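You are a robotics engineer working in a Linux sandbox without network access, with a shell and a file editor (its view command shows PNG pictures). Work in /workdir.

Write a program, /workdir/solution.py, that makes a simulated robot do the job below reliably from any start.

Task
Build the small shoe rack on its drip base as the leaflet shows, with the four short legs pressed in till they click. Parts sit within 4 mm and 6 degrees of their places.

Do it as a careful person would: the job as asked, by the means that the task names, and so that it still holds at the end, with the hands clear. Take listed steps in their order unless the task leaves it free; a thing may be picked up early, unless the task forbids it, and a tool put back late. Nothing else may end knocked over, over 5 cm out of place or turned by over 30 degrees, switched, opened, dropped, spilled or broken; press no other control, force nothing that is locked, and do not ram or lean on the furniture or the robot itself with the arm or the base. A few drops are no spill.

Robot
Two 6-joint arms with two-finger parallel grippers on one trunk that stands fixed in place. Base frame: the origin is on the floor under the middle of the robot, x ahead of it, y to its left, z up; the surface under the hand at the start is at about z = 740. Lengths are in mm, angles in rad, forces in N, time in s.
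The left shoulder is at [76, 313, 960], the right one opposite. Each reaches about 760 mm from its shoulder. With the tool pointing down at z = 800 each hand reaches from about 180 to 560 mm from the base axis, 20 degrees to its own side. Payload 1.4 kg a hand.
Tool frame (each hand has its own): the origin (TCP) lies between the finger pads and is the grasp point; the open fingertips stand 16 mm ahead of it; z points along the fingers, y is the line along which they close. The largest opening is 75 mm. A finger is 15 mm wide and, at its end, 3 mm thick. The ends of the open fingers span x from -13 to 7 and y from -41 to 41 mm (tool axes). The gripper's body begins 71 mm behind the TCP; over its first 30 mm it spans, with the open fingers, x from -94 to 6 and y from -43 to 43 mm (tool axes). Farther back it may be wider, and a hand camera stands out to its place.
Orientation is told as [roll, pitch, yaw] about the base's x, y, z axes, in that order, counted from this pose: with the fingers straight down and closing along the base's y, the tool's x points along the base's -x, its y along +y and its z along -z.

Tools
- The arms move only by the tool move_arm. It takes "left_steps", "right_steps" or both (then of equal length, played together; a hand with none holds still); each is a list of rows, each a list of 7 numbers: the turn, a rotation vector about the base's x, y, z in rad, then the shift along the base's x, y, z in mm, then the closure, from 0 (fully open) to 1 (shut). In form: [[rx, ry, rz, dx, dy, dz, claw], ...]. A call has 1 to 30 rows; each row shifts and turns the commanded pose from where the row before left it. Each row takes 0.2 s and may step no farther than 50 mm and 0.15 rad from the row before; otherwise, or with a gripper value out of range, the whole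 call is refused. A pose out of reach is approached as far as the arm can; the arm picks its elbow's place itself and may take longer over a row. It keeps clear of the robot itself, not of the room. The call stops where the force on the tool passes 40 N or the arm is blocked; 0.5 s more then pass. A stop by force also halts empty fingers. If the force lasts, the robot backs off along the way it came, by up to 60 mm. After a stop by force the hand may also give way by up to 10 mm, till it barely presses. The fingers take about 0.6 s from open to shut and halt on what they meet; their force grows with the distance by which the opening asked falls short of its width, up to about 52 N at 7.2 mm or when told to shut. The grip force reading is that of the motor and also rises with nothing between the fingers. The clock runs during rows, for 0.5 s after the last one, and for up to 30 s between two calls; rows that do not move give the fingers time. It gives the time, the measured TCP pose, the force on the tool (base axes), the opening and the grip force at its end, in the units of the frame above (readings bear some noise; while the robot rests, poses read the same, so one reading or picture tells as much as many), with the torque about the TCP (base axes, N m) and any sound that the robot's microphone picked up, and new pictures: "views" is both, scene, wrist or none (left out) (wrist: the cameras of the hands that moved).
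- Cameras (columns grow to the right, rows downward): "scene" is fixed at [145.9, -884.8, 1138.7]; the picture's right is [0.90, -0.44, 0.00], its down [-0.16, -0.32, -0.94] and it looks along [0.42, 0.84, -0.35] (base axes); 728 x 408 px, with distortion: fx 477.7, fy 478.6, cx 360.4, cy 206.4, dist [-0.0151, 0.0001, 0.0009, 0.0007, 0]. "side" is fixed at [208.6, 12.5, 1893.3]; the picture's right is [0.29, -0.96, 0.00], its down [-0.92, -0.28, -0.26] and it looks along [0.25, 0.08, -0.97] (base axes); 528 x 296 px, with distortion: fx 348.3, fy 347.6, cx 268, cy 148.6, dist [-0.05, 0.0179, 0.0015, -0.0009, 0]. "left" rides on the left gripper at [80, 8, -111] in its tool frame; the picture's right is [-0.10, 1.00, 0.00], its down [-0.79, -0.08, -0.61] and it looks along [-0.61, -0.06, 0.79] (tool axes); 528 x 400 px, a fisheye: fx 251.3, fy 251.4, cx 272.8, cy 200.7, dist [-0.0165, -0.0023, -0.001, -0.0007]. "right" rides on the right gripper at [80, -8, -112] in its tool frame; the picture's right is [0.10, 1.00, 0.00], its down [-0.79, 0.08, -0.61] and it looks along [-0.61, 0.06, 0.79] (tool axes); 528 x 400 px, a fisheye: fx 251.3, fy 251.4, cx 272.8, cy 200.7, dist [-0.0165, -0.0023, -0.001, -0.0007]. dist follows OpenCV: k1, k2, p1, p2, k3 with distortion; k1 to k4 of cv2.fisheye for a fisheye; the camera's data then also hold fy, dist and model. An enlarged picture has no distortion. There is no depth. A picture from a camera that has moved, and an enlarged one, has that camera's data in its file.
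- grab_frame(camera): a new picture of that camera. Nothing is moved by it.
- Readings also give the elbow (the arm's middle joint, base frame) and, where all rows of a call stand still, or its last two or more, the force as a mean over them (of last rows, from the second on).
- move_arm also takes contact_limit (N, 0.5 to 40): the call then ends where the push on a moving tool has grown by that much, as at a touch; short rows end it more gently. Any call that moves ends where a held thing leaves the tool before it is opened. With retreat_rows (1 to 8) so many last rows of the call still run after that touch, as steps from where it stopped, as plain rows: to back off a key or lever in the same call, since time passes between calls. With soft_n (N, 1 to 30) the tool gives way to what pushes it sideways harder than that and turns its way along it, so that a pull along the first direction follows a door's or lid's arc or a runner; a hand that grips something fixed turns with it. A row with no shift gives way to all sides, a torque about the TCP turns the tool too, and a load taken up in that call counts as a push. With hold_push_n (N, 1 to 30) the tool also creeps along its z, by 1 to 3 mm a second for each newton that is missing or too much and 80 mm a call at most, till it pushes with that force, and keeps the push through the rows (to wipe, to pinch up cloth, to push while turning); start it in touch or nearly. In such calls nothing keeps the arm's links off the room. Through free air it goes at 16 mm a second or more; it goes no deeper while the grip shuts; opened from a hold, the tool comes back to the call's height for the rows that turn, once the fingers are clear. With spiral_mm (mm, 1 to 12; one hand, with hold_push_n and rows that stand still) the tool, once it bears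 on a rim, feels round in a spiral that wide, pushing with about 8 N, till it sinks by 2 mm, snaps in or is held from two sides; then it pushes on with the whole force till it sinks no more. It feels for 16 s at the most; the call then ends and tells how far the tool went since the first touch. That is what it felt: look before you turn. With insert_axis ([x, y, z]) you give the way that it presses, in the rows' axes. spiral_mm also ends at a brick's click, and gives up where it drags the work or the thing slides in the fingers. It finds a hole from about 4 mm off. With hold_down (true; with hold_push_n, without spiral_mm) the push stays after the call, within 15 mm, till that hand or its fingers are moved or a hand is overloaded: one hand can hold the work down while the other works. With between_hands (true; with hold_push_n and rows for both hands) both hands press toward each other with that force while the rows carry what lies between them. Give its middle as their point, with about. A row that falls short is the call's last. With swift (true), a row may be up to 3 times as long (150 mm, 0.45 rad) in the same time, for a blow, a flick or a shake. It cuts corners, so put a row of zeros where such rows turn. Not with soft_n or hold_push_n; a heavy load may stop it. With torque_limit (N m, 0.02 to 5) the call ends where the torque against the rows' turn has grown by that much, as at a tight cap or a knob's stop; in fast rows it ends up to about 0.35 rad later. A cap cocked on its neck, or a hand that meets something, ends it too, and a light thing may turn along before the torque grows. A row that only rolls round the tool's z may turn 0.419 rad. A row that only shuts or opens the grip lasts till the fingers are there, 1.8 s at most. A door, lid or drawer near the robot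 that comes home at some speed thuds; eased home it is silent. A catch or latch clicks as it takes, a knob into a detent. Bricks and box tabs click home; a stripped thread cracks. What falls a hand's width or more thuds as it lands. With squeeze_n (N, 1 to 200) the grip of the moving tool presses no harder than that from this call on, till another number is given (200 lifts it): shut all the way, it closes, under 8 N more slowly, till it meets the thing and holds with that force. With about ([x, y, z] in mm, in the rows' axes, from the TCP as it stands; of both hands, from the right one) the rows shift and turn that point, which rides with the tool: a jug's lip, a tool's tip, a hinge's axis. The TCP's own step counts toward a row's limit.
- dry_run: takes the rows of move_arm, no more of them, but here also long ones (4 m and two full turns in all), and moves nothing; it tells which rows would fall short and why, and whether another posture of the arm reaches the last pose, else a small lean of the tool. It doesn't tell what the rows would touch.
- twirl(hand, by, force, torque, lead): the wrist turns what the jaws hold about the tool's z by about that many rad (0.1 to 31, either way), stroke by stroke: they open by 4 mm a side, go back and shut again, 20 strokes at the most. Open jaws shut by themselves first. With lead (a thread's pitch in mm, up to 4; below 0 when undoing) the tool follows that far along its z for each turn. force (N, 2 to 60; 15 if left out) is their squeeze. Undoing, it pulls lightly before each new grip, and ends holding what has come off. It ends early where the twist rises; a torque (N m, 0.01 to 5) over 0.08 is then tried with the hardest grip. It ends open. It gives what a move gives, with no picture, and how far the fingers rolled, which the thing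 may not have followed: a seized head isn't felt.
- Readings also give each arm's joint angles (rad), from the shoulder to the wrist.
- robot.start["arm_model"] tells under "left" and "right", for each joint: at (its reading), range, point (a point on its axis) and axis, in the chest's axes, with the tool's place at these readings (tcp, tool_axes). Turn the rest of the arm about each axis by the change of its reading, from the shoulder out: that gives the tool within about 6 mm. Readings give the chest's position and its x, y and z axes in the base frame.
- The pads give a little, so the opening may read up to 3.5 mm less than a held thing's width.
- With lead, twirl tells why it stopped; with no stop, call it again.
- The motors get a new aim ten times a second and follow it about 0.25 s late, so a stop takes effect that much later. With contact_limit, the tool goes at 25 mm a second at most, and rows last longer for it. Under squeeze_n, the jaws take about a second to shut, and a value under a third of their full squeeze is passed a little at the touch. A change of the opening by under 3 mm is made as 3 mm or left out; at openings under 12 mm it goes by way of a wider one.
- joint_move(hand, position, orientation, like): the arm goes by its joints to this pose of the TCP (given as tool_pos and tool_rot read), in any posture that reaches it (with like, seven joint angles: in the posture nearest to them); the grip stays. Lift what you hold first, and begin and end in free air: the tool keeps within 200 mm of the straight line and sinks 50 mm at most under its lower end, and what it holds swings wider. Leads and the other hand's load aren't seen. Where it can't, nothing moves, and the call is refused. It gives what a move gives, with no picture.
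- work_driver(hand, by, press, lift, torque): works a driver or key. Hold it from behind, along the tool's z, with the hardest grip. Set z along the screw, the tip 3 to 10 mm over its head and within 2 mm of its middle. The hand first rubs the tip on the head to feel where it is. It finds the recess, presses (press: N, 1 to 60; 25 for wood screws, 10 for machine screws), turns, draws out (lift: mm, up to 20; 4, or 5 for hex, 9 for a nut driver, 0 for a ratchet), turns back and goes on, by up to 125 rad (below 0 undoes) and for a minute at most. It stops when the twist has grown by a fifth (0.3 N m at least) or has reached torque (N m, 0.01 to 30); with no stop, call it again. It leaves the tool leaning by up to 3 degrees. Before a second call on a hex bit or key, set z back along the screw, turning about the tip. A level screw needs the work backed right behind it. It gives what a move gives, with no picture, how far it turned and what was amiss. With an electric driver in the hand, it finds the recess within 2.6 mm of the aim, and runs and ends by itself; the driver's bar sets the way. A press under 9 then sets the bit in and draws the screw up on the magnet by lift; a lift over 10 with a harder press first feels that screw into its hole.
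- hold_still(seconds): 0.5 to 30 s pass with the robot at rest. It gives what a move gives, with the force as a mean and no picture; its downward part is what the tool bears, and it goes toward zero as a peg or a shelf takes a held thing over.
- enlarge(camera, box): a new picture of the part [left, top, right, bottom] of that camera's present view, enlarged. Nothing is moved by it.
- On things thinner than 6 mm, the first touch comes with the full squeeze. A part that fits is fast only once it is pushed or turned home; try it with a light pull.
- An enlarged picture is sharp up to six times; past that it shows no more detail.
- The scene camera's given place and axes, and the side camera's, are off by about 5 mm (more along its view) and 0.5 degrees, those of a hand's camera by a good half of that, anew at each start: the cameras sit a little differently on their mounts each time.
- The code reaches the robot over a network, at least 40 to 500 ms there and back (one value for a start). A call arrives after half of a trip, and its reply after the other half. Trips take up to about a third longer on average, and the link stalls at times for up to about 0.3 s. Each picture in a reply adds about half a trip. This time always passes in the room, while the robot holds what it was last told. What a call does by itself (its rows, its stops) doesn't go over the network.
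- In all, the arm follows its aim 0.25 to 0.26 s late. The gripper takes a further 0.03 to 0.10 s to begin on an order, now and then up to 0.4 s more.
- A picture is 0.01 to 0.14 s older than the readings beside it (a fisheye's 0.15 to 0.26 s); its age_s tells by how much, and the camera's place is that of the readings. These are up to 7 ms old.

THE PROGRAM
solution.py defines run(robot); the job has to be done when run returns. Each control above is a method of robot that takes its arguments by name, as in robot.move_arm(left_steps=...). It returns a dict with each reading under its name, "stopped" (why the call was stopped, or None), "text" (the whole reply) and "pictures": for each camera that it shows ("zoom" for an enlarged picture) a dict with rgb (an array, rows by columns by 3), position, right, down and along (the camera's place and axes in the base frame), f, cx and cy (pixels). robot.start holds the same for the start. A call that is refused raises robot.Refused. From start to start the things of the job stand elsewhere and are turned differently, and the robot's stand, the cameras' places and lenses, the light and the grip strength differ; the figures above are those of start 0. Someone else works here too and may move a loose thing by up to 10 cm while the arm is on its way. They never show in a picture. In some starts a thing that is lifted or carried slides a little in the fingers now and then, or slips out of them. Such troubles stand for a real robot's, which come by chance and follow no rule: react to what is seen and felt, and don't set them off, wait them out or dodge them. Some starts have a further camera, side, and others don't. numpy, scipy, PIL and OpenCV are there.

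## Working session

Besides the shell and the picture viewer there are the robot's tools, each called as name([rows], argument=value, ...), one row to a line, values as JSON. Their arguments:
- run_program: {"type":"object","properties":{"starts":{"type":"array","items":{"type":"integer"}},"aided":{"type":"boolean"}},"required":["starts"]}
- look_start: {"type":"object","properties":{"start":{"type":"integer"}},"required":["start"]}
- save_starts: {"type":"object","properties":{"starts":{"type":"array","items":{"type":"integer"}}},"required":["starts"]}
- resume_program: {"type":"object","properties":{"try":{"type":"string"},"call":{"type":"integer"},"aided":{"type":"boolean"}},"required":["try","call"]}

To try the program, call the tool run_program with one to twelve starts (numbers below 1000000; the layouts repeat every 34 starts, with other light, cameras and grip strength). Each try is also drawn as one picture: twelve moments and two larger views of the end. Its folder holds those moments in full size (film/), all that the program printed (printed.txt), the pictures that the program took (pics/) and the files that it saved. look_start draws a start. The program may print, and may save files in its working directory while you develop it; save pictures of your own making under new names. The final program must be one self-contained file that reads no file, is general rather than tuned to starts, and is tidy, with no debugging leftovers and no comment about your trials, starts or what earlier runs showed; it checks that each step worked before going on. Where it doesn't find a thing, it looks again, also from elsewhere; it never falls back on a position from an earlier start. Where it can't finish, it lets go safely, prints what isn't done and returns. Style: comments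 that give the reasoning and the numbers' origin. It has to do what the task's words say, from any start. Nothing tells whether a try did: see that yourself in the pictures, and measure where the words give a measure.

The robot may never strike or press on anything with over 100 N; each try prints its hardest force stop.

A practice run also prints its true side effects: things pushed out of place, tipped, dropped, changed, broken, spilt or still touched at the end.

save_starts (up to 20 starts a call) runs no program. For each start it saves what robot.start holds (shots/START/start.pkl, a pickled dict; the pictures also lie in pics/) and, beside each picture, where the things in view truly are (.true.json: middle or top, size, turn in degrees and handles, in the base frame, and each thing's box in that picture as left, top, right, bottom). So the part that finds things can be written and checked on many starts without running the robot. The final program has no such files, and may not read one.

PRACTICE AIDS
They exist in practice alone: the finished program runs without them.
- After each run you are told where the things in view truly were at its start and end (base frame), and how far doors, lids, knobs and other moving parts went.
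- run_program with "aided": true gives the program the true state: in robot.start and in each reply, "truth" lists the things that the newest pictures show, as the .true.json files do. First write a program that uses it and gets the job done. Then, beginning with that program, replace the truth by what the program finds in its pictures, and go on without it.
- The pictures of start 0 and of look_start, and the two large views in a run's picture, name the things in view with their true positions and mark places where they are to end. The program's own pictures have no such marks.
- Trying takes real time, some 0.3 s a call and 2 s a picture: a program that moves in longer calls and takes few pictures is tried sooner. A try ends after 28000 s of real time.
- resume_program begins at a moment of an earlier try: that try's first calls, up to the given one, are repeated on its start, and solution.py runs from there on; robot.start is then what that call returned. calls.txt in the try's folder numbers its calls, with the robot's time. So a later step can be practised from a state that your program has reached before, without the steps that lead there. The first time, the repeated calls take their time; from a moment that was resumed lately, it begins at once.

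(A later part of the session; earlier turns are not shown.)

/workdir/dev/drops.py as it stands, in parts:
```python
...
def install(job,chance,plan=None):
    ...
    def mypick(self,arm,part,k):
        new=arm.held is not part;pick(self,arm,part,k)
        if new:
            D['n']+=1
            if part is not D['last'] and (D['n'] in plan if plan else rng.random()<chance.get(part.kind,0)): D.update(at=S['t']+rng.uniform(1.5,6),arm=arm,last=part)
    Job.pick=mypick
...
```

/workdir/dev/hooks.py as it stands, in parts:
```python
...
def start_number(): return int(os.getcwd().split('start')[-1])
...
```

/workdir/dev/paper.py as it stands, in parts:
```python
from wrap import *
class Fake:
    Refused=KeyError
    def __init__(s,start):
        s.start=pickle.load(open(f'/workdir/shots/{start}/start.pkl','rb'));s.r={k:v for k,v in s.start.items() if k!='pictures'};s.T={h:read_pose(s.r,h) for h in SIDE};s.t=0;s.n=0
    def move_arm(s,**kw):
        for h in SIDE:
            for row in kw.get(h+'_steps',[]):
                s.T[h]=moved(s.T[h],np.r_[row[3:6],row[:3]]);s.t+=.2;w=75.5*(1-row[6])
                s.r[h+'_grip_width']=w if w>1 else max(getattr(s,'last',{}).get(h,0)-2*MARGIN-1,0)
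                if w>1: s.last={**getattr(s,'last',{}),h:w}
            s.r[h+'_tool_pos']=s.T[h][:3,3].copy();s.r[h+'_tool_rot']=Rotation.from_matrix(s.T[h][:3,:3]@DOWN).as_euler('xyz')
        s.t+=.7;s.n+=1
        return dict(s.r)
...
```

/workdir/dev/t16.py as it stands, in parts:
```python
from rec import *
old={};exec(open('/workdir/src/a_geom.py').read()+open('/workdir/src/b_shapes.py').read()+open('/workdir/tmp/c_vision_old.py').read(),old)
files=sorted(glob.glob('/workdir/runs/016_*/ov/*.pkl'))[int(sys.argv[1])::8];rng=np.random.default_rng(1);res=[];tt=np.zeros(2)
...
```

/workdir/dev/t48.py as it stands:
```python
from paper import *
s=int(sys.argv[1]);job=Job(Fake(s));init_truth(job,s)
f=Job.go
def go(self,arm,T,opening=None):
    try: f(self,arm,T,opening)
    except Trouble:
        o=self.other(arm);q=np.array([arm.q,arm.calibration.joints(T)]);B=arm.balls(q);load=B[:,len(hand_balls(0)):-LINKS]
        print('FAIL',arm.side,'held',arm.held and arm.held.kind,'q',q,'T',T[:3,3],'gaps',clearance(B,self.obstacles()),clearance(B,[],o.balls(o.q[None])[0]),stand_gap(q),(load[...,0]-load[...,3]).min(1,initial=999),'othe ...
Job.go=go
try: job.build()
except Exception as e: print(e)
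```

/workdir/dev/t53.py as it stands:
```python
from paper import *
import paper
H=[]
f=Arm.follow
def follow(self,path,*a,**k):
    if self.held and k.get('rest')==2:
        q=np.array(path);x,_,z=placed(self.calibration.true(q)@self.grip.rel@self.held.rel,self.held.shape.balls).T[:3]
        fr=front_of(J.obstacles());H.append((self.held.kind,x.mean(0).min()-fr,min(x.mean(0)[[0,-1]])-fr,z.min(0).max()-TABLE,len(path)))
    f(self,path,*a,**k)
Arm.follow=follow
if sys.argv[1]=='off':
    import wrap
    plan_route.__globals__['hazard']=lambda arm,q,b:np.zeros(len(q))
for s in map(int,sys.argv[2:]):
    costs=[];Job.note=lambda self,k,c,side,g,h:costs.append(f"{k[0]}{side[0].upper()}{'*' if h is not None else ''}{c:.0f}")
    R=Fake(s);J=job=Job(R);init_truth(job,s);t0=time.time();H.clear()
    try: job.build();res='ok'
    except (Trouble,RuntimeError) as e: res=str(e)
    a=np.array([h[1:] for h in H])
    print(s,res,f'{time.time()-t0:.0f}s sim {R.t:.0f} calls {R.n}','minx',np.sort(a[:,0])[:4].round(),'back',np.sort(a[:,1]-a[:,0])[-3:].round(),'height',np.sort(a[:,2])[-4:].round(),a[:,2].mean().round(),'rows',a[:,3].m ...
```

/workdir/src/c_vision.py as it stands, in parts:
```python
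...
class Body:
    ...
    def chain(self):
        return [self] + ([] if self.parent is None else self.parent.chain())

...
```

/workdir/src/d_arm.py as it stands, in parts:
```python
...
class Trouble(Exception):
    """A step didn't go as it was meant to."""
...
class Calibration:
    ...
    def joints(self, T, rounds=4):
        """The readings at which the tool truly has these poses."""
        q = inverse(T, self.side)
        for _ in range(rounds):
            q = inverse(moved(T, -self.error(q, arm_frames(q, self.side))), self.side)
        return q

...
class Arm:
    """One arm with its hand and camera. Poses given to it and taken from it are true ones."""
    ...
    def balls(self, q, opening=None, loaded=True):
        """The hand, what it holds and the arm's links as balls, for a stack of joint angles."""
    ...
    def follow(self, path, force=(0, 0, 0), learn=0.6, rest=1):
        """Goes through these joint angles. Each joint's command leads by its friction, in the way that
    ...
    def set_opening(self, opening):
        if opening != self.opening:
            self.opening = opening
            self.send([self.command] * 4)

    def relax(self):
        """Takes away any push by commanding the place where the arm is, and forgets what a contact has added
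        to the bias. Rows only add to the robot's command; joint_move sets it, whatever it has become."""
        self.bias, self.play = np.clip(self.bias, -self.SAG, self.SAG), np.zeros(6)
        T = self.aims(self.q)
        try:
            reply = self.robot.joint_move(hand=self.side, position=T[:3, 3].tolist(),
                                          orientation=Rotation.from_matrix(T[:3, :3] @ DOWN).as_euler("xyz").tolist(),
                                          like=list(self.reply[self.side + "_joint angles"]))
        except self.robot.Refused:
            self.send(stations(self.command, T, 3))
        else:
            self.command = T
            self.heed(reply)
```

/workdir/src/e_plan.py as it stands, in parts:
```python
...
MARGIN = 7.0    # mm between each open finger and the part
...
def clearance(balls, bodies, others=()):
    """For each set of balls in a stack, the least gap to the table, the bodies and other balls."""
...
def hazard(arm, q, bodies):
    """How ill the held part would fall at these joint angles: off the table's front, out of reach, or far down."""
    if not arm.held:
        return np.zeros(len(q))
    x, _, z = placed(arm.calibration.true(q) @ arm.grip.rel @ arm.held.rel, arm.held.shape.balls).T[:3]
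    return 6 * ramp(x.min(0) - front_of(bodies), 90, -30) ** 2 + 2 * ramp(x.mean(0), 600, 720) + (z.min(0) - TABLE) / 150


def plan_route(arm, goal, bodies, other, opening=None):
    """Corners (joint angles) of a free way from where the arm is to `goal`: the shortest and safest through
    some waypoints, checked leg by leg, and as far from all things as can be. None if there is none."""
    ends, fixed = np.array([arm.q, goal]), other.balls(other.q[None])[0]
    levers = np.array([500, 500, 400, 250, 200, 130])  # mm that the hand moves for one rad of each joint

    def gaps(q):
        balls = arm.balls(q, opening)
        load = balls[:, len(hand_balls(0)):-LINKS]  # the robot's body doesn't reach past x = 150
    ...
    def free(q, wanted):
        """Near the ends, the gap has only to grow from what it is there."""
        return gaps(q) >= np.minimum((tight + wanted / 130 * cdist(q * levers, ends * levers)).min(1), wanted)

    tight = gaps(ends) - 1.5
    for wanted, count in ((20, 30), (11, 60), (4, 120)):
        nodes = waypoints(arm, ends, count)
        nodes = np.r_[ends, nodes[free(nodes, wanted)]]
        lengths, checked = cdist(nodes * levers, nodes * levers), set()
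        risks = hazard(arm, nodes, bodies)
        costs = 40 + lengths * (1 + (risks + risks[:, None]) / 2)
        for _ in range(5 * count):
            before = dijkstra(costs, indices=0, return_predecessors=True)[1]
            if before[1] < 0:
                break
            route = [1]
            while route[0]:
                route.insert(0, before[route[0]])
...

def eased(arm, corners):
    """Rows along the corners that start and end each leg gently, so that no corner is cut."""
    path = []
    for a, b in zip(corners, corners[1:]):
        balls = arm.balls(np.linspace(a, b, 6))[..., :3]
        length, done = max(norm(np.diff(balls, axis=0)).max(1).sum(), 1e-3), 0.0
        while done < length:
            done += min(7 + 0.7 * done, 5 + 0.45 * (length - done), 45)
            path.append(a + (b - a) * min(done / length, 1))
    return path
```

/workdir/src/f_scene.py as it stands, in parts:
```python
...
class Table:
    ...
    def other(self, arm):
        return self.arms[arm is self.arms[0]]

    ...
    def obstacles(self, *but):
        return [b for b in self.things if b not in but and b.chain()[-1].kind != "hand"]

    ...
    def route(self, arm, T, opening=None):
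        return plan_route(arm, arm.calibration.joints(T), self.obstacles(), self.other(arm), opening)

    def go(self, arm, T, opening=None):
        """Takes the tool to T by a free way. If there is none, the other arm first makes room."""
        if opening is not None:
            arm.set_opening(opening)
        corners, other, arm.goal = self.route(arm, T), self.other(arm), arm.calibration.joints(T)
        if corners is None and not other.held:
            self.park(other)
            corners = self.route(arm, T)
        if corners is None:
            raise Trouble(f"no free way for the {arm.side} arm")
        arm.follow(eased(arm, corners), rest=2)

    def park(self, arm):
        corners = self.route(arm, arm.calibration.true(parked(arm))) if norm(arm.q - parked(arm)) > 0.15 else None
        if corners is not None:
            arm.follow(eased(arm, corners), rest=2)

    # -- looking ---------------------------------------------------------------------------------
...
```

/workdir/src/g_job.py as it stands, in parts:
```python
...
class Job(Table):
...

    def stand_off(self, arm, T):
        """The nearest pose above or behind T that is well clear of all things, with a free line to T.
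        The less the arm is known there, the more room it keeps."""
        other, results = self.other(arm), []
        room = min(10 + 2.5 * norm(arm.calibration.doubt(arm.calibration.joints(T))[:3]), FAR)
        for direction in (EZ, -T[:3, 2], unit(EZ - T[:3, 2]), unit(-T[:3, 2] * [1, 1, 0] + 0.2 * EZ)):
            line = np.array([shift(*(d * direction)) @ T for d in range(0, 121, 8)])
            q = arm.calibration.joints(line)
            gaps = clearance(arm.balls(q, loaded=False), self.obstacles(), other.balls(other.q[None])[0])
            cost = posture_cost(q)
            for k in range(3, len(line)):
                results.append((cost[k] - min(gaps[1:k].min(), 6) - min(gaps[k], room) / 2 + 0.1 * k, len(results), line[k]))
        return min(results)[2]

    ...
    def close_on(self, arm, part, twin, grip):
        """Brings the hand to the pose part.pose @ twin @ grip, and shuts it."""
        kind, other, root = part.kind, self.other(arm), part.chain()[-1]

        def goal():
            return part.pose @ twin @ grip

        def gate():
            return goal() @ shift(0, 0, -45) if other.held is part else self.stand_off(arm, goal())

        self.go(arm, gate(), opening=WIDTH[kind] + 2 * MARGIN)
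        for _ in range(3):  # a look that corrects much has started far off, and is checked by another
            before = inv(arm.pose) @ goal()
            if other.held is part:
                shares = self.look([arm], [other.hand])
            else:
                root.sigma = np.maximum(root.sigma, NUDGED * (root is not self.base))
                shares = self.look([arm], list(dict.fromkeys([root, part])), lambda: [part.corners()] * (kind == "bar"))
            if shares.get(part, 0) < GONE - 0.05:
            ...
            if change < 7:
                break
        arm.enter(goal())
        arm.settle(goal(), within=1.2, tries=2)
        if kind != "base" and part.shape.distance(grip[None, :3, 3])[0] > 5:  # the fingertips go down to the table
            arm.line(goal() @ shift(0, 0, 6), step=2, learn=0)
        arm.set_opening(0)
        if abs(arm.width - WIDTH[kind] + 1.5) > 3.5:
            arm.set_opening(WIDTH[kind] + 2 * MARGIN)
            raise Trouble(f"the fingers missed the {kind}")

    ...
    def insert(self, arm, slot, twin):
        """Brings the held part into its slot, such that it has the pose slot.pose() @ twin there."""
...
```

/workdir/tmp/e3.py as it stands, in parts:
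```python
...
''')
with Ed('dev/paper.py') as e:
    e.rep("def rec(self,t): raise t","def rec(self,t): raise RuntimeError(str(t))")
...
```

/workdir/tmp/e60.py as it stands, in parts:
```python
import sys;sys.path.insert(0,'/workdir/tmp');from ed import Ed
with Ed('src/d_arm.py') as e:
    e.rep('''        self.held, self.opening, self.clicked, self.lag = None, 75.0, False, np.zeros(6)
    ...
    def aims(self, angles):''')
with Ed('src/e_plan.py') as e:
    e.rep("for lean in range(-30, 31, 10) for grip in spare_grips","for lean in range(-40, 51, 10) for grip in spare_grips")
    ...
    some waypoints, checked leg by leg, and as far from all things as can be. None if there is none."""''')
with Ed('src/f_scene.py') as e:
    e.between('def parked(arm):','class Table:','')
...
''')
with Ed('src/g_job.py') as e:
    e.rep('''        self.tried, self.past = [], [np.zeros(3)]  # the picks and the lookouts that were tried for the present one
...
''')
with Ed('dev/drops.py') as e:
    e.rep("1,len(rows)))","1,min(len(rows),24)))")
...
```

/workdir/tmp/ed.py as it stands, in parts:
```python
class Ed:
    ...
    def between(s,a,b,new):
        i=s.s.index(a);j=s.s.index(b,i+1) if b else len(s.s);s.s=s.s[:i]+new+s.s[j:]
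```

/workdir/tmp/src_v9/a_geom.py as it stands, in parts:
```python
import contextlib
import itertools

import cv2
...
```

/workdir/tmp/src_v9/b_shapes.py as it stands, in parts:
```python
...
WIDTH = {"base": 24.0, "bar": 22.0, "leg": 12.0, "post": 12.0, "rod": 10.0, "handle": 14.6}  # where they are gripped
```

View /workdir/tmp/a.png

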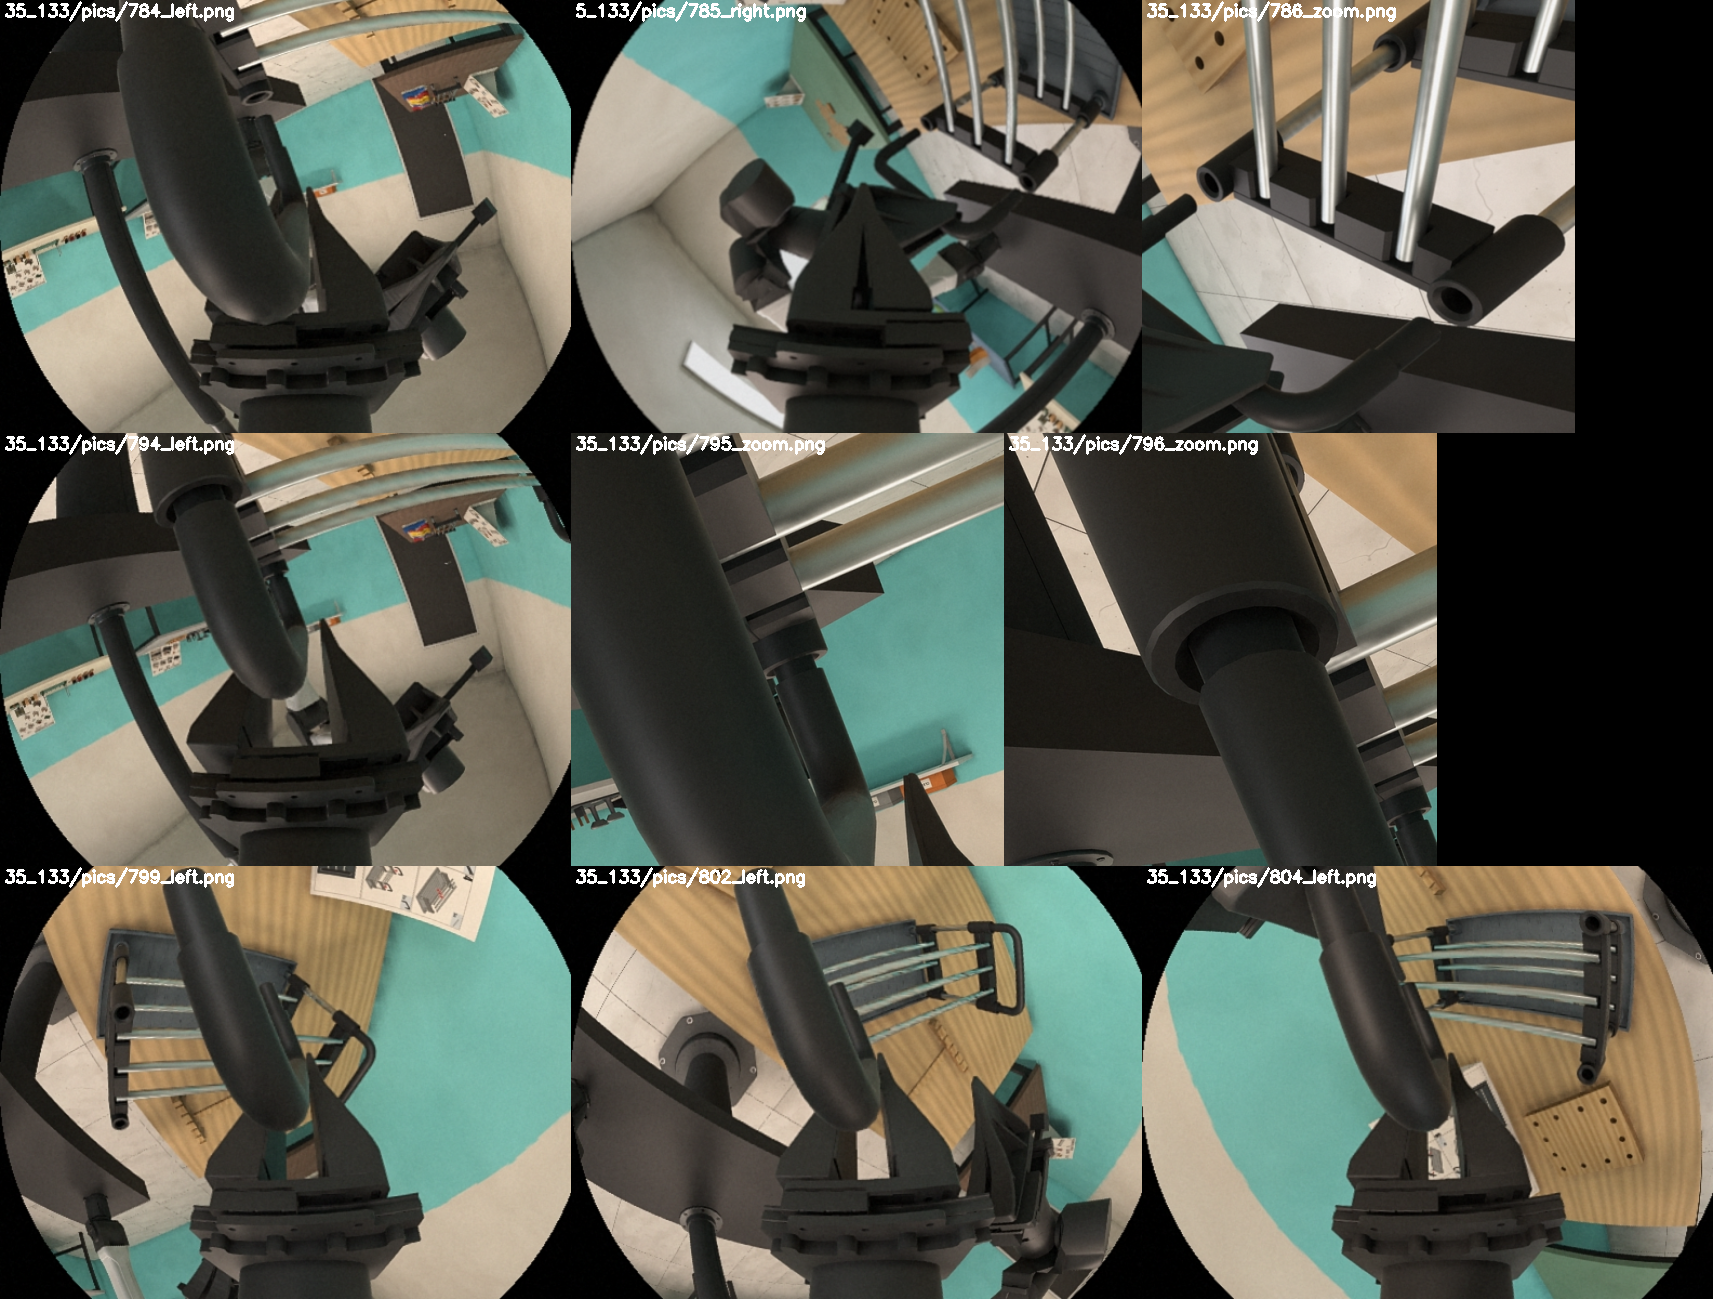

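```bash
cd /workdir && cat > tmp/e61.py <<'EOF'
import sys;sys.path.insert(0,'/workdir/tmp');from ed import Ed
with Ed('src/f_scene.py') as e:
    e.between('''    def go(self, arm, T, opening=None):''','''    def park(self, arm):''','''    def go(self, arm, T, opening=None):
        """Takes the tool to T by a free way; if there is none, the other arm first makes room. Empty fingers
        get a new opening at the start, or else at the end if a thing is still near them."""
        if opening is not None and all(clearance(arm.balls(arm.q[None], width), self.obstacles())[0] > 7
                                       for width in np.linspace(arm.width, opening, 5)):
            arm.set_empty_fingers(opening)
        corners, other, arm.goal = self.route(arm, T), self.other(arm), arm.calibration.joints(T)
        if corners is None and not other.held:
            self.park(other)
            corners = self.route(arm, T)
        if corners is None:
            raise Trouble(f"no free way for the {arm.side} arm")
        arm.follow(eased(arm, corners), rest=2)
        if opening is not None:
            arm.set_empty_fingers(opening)

''')
with Ed('src/d_arm.py') as e:
    e.rep('''    def relax(self):''','''    def set_empty_fingers(self, opening):
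        before = self.opening
        self.set_opening(opening)
        if self.width > opening + 5:
            self.set_opening(max(before, self.width + 10))
            raise Trouble(f"something is between the {self.side} hand's fingers")

    def relax(self):''')
with Ed('src/g_job.py') as e:
    e.rep('''    def stand_off(self, arm, T):''','''    def stand_off(self, arm, T, opening=None):''')
    e.rep("arm.balls(q, loaded=False), self.obstacles(), other","arm.balls(q, opening, loaded=False), self.obstacles(), other")
    e.rep('''        kind, other, root = part.kind, self.other(arm), part.chain()[-1]
''','''        kind, other, root, opening = part.kind, self.other(arm), part.chain()[-1], WIDTH[part.kind] + 2 * MARGIN
''')
    e.rep("else self.stand_off(arm, goal())","else self.stand_off(arm, goal(), opening)")
    e.rep("self.go(arm, gate(), opening=WIDTH[kind] + 2 * MARGIN)","self.go(arm, gate(), opening)")
    e.rep('''            arm.set_opening(WIDTH[kind] + 2 * MARGIN)
            raise Trouble(f"the fingers missed''','''            arm.set_opening(opening)
            raise Trouble(f"the fingers missed''')
with Ed('dev/drops.py') as e:
    e.rep("rng.uniform(1.5,6)","rng.uniform(2,5.5)")
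with Ed('dev/paper.py') as e:
    e.rep("s.r[h+'_grip_width']=w if w>1 else max(getattr(s,'last',{}).get(h,0)-2*MARGIN-1,0)","s.r[h+'_grip_width']=w if w>1 else max(getattr(s,'last',{}).get(h,0)-2*MARGIN-1,0)*(not EMPTY)")
    e.rep("class Fake:","EMPTY=[]\n_f=Arm.set_empty_fingers\ndef _g(self,o):\n    EMPTY.append(1);self.robot.__dict__.setdefault('last',{})[self.side]=0;_f(self,o);EMPTY.pop()\nArm.set_empty_fingers=_g\nclass Fake:")
EOF
python3 tmp/e61.py && cd dev && export OMP_NUM_THREADS=1 OPENBLAS_NUM_THREADS=1 && (python3 paper.py $(seq 0 16) > ../tmp/o1.txt & python3 paper.py $(seq 17 33) > ../tmp/o2.txt; wait); cat ../tmp/o1.txt ../tmp/o2.txt | cut -c1-220
```

```text
0 lL1 lL1 lL1 lL1 bR2 bL3 rR1 rR1 rR1 pL1 pL1 pL1 pL1 bR2 bL1 rR1 rR2 rR2 hL*7 hR1 hL1 ok 20s sim 793 calls 304 elbow [0.81 0.85 0.85]
1 lL1 lL1 lL1 lL1 bL1 bL2 rR1 rR1 rR1 pL1 pL1 pL1 pL1 bL1 bR1 rR1 rR2 rR2 hL1 hL3 ok 20s sim 743 calls 286 elbow [0.88 0.89 0.91]
2 lR1 lR1 lR1 lL1 bR2 bR2 rR1 rR1 rR1 pR1 pL1 pL1 pL1 bR2 bR9 rR1 rR2 rR2 hR2 hL1 ok 17s sim 781 calls 293 elbow [0.94 1.08 1.2 ]
3 rL*2 dL*1 lL2 lL*6 lR1 lL1 lL2 bL3 bR1 rR1 rR1 rR1 pL1 pL*5 pR1 pL1 pL2 bL2 rL*2 bR1 rR1 rR2 rR2 hL2 hL*8 hR1 ok 31s sim 960 calls 370 elbow [0.76 0.85 0.9 ]
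4 lR1 lL1 lR1 lL1 bR2 bL3 rR1 rR1 rR1 pL1 pL1 pL1 pL1 bR1 rR*2 bL1 rR1 rR2 rR2 hL*6 hR1 hL1 ok 23s sim 833 calls 321 elbow [0.91 0.96 1.05]
5 lR1 lR1 lR1 lL1 bR2 bR2 rR1 rR1 rR1 pR1 pL1 pL1 pL1 bR7 bR2 rR1 rR2 rR2 hR1 hL1 ok 17s sim 780 calls 294 elbow [0.71 0.88 0.88]
6 lR2 lL1 lL1 lL1 bR3 bR4 rR1 rR1 rR1 pR1 pL1 pL2 pL1 rL*2 bR1 bR2 rR1 rR2 rR2 hL*6 hR1 hL1 ok 18s sim 838 calls 316 elbow [0.8  0.86 0.89]
7 lL1 lL*6 lR1 lL1 lL1 bL3 bR4 rR1 rR1 rR1 pL1 pL*5 pR1 pL1 pL1 rR*2 bL1 rL*2 bR1 rR1 rR2 rR2 hL3 hL*9 hR2 ok 26s sim 929 calls 353 elbow [0.78 0.81 0.87]
8 lL1 lL1 lL1 lL1 bR2 bL1 rR1 rR1 rR1 pL1 pL1 pL1 pL1 bL2 bL4 rR1 rR2 rR2 hL3 hL1 ok 19s sim 743 calls 286 elbow [0.81 0.95 1.06]
9 lL1 lL*6 lR1 lL1 lL1 bL3 bR4 rR1 rR1 rR1 pL1 pL2 pL1 pL1 rR*1 bL1 rL*2 bR1 rR1 rR2 rR2 hL3 hL*23 hR2 ok 21s sim 899 calls 340 elbow [0.86 0.89 1.01]
10 lL1 lR1 lL1 lL1 bL3 bR3 rR1 rR1 rR1 pL1 pL2 pL1 pL1 rR*2 bL1 rL*1 bR1 rR1 rR2 rR2 hL1 hL*7 hR1 ok 19s sim 849 calls 326 elbow [0.77 0.94 0.95]
11 lR1 lL1 lL1 lL1 bR2 bR2 rR1 rR1 rR1 pL2 pL1 pL1 pL1 bR1 bL1 rR1 rR2 rR2 hL*7 hR1 hL1 ok 17s sim 774 calls 297 elbow [0.85 0.94 1.07]
Trying anew: no free way for the left arm.
12 lL*6 lR1 lL1 lL1 lL1 bR3 bL3 rR1 rR1 rR1 pL1 pL1 pL1 pL1 rL*2 bR1 bL1 rR1 rR2 rR2 hL*6 no free way for the left arm 33s sim 759 calls 294 elbow [0.84 1.01 1.02]
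13 lL1 lR1 lL1 lR1 bL3 bR3 rR1 rR1 rR1 pL1 pR2 pL1 pL1 rR*2 bL1 rL*1 bR1 rR1 rR2 rR2 hL1 hR6 ok 19s sim 860 calls 326 elbow [0.8  0.92 0.98]
14 lR1 lL1 lR1 lL1 bR2 bL3 rR1 rR1 rR1 pR2 pL1 pL2 pL1 rL*2 bR1 rR*2 bL1 rR1 rR2 rR3 hR3 hL2 ok 17s sim 870 calls 334 elbow [0.83 0.91 0.91]
15 lR1 lL1 lL1 lL1 bR2 bR3 rR1 rR1 rR1 pR2 pL1 pL1 pL1 bR1 bR2 rR1 rR2 rR2 hR3 hL1 ok 17s sim 757 calls 287 elbow [0.91 0.91 0.92]
16 lL1 lR3 lL1 lL*6 lR1 bL3 bR3 rR1 rR1 rR1 pL1 pL*5 pR0 pL1 pL1 bL1 rL*2 bR1 rR1 rR2 rR2 hL3 hL*8 hR2 ok 21s sim 909 calls 343 elbow [0.83 0.88 0.89]
17 lL1 lL5 lL1 lL1 bL2 bR3 rR1 rR1 rR1 pL1 pL2 pL1 pL1 bL1 rL*2 bR1 rR1 rR2 rR2 hL1 hL*7 hR1 ok 17s sim 784 calls 301 elbow [0.71 0.9  0.96]
18 lL1 lL1 lL1 lL1 bR2 bL4 rR1 rR1 rR1 pL1 pL1 pL1 pL1 bL2 bL8 rR1 rR2 rR2 hL3 hL1 ok 17s sim 773 calls 290 elbow [0.82 0.85 0.93]
19 lR1 lL1 lL1 lL1 bR3 bL4 rR1 rR1 rR1 pL1 pL1 pL1 pL1 rL*2 bR1 rL*11 bL2 rR1 rR2 rR2 hL*7 hR1 hL1 ok 22s sim 890 calls 336 elbow [0.93 0.98 1.01]
20 lR1 lL1 lR2 lL1 bR3 bR3 rR1 rR1 rR1 pL*5 pR0 pL1 pL4 pL1 bR1 bR2 rR1 rR2 rR2 hL*7 hR1 hL2 ok 19s sim 830 calls 316 elbow [0.73 0.81 0.83]
Trying anew: no free way for the left arm.
21 lL1 lR1 lL1 lL1 bL1 bR3 rR1 rR1 rR1 pL1 pL*5 pR0 pL1 pL1 rR*2 bL1 rL*2 bR1 rR1 rR2 rR2 hL1 hL*6 no free way for the left arm 32s sim 859 calls 329 elbow [0.7  0.81 0.84]
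22 lL1 lR2 lL1 lL1 bL3 bR4 rR1 rR1 rR1 pL1 pL*5 pR0 pL1 pL1 rR*2 bL1 rL*2 bR1 rR1 rR2 rR2 hL2 hL*8 hR1 ok 19s sim 889 calls 340 elbow [0.81 0.87 0.93]
23 lL1 lL*6 lR1 lL1 lL*6 lR1 bL4 bR4 rR1 rR1 rR1 pL1 pL*5 pR1 pL1 pL2 bL1 rL*2 bR1 rR1 rR2 rR2 hL2 hL*8 hR1 ok 23s sim 932 calls 354 elbow [0.82 0.88 0.9 ]
24 lR1 lL1 lR1 lL1 bR4 bR2 rR1 rR1 rR1 pL2 pL1 pL1 pL1 rL*2 bR1 bL1 rR1 rR2 rR2 hL*7 hR1 hL1 ok 20s sim 825 calls 315 elbow [0.84 0.85 1.07]
25 lL1 lL1 lL1 lL1 bL2 bL3 rR1 rR1 rR1 pL1 pL1 pL1 pL1 bL3 rL*5 bR1 rR1 rR2 rR2 hL1 hL3 ok 21s sim 771 calls 295 elbow [0.93 0.99 1.08]
26 lL1 lL1 lL1 lL1 bL1 bL1 rR1 rR1 rR1 pL1 pL1 pL1 pL1 bL5 bL2 rR1 rR2 rR2 hL1 hL3 ok 19s sim 745 calls 281 elbow [0.79 0.82 0.87]
27 lR1 lL1 lR1 lL1 bR2 bR4 rR1 rR1 rR1 pR1 pL1 pL1 pL1 bR1 rR*2 bL1 rR1 rR2 rR2 hR2 hL1 ok 17s sim 799 calls 305 elbow [0.83 0.89 0.9 ]
28 lL1 lL1 lL1 lL1 bL1 bR3 rR1 rR1 rR1 pL1 pL1 pL1 pL1 bL1 bR1 rR1 rR2 rR2 hL1 hL*7 hR1 ok 19s sim 761 calls 294 elbow [0.85 0.93 1.06]
29 lL1 lL1 lL1 lL1 bL1 bL1 rR1 rR1 rR1 pL1 pL1 pL1 pL1 bL2 rL*2 bR1 rR1 rR2 rR2 hL1 hL5 ok 21s sim 779 calls 296 elbow [0.79 0.8  0.93]
30 lL5 lL1 lL1 lL1 bR3 bL3 rR2 rR1 rR1 pL1 pL1 pL1 pL1 bR2 rR*1 bL1 rR2 rR3 rR3 hL3 hL1 ok 18s sim 808 calls 305 elbow [0.71 0.8  0.81]
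31 rR*1 rR*1 dR*1 lL*6 lR1 lL*6 lR1 lL1 lL1 bR4 bR1 rR1 rR1 rR1 pL2 pL2 pL1 pL1 rL*2 bR1 bR2 rR1 rR2 rR2 hL*7 hR1 hL5 ok 34s sim 958 calls 374 elbow [0.75 0.84 0.85]
32 rL*1 dR*1 lR1 lR1 lL1 lL1 bR4 bR2 rR1 rR1 rR1 pR4 pL*5 pR0 pL1 pL1 rL*2 bR1 rL*1 bR1 rR1 rR2 rR2 hR5 hL5 ok 27s sim 918 calls 359 elbow [0.87 0.89 0.89]
33 lL1 lL1 lL1 lL1 bR1 bL3 rR1 rR1 rR1 pL1 pL1 pL1 pL1 rL*2 bR1 rR*2 bL1 rR1 rR2 rR2 hL4 hL1 ok 21s sim 836 calls 317 elbow [0.75 0.95 0.96]
```

```bash
cd /workdir/dev && export OMP_NUM_THREADS=1 OPENBLAS_NUM_THREADS=1 && (python3 t48.py 12 2>&1 | tail -8 > ../tmp/o1.txt & python3 t48.py 21 2>&1 | tail -8 > ../tmp/o2.txt; wait); cat ../tmp/o1.txt ../tmp/o2.txt | cut -c1-260
```

```text
== rod cost 0.9 right [-0. -1.  3.] z[ 0.    0.34 -0.94] 
== rod cost 2.4 right [-0. -1.  3.] z[ 0.    0.5  -0.87] 
== rod cost 2.4 right [-0. -1.  3.] z[ 0.    0.5  -0.87] 
== handle cost 5.8 left [  0. -35.  67.] z[ 0.    0.64 -0.77] HANDOVER [420.   0. 900.] z[ 0.43 -0.75 -0.5 ] [  0. -35.  67.] z[ 0.    0.77 -0.64]
FAIL left held handle q [[ 0.13  0.41  1.93  0.51  0.65  1.11]
 [-0.65  0.25  2.28 -0.4  -0.34 -0.99]] T [420.   0. 900.] gaps [18.5 30. ] [30. 30.] [209.15 166.54] [422.82 408.06] other [-0.46 -0.09  1.63  1.1   0.14  0.25] [-0.46 -0.09  1.63  1.1   0.14  0.25]
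Trying anew: no free way for the left arm.
no free way for the left arm
== rod cost 2.4 right [-0. -1.  3.] z[ 0.    0.5  -0.87] 
== rod cost 2.4 right [-0. -2.  2.] z[ 0.    0.64 -0.77] 
== handle cost 1.2 left [ 0.  0. 67.] z[ 0.    0.77 -0.64] 
== handle cost 5.9 left [  0. -35.  67.] z[ 0.    0.64 -0.77] HANDOVER [420.   0. 900.] z[ 0.43 -0.75 -0.5 ] [  0. -35.  67.] z[ 0.    0.77 -0.64]
FAIL left held handle q [[-0.16  0.82  1.25  0.94  0.69  1.37]
 [-0.65  0.25  2.28 -0.4  -0.34 -0.99]] T [420.   0. 900.] gaps [18.5 30. ] [30. 30.] [309.92 166.54] [525.14 408.06] other [-0.46 -0.09  1.63  1.1   0.14  0.25] [-0.46 -0.09  1.63  1.1   0.14  0.25]
Trying anew: no free way for the left arm.
no free way for the left arm
```

```bash
cd /workdir && cat > tmp/e62.py <<'EOF'
import sys;sys.path.insert(0,'/workdir/tmp');from ed import Ed
with Ed('src/e_plan.py') as e:
    e.between('''        lengths, checked = cdist(nodes * levers, nodes * levers), set()
''','''def eased(''','''        lengths = cdist(nodes * levers, nodes * levers)
        costs, risks = 40 + lengths, hazard(arm, nodes, bodies)
        passable = functools.cache(lambda a, b: free(np.linspace(nodes[a], nodes[b], 4 + int(lengths[a, b] / 14)), wanted).all())
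        route = cheapest(costs, passable, 5 * count)
        if route:
            return nodes[cheapest(costs * (1 + (risks + risks[:, None]) / 2), passable, 5 * count) or route]
    return None


''')
    e.rep('''def plan_route(''','''def cheapest(costs, passable, rounds):
    """The cheapest passable chain of legs from node 0 to node 1, or None. Only the legs of the chain that
    is the cheapest so far are checked; blocked ones are struck from the costs."""
    for _ in range(rounds):
        before, route = dijkstra(costs, indices=0, return_predecessors=True)[1], [1]
        if before[1] < 0:
            break
        while route[0]:
            route.insert(0, before[route[0]])
        for a, b in zip(route, route[1:]):
            if not passable(a, b):
                costs[a] *= 1.03  # the other legs from there are likely blocked as well
                costs[a, b] = costs[b, a] = 0
                break
        else:
            return route
    return None


def plan_route(''')
with Ed('src/a_geom.py') as e:
    e.rep("import contextlib\n","import contextlib\nimport functools\n")
EOF
python3 tmp/e62.py && cd dev && export OMP_NUM_THREADS=1 OPENBLAS_NUM_THREADS=1 && (python3 t53.py on 12 19 9 > ../tmp/o1.txt &  python3 t53.py on 21 3 0 > ../tmp/o2.txt; wait); cat ../tmp/o1.txt ../tmp/o2.txt; cd ..; cp dev/stub_job.py solution.py; cat dev/inject.py
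```

```text
12 ok 23s sim 853 calls 328 minx [-6. 25. 34. 68.] back [ 1.  5. 55.] height [278. 283. 298. 316.] 178.0 rows 22.0 3
19 ok 22s sim 888 calls 335 minx [-4. 47. 53. 57.] back [ 3.  6. 15.] height [274. 278. 280. 322.] 178.0 rows 24.0 3
9 ok 23s sim 898 calls 340 minx [-18.  11.  25.  27.] back [ 15.  31. 111.] height [282. 295. 295. 364.] 176.0 rows 24.0 4
21 ok 22s sim 914 calls 347 minx [-37.  31.  42.  47.] back [24. 37. 59.] height [258. 268. 287. 325.] 166.0 rows 23.0 4
3 ok 31s sim 963 calls 370 minx [32. 46. 58. 78.] back [ 4. 24. 66.] height [272. 292. 295. 426.] 184.0 rows 23.0 6
0 ok 20s sim 793 calls 304 minx [-6.  6. 73. 89.] back [26. 31. 65.] height [266. 275. 276. 307.] 176.0 rows 25.0 1
import drops
drops.install(job,dict(leg=.3,bar=.3,rod=.2,post=.25,handle=.4))
```

```bash
cd /workdir && cat > dev/inject.py <<'EOF'
import drops
if start_number()<100: drops.install(job,dict(leg=.15,bar=.25,rod=.25,post=.25,handle=.5))
EOF
```

```text
(no output)
```

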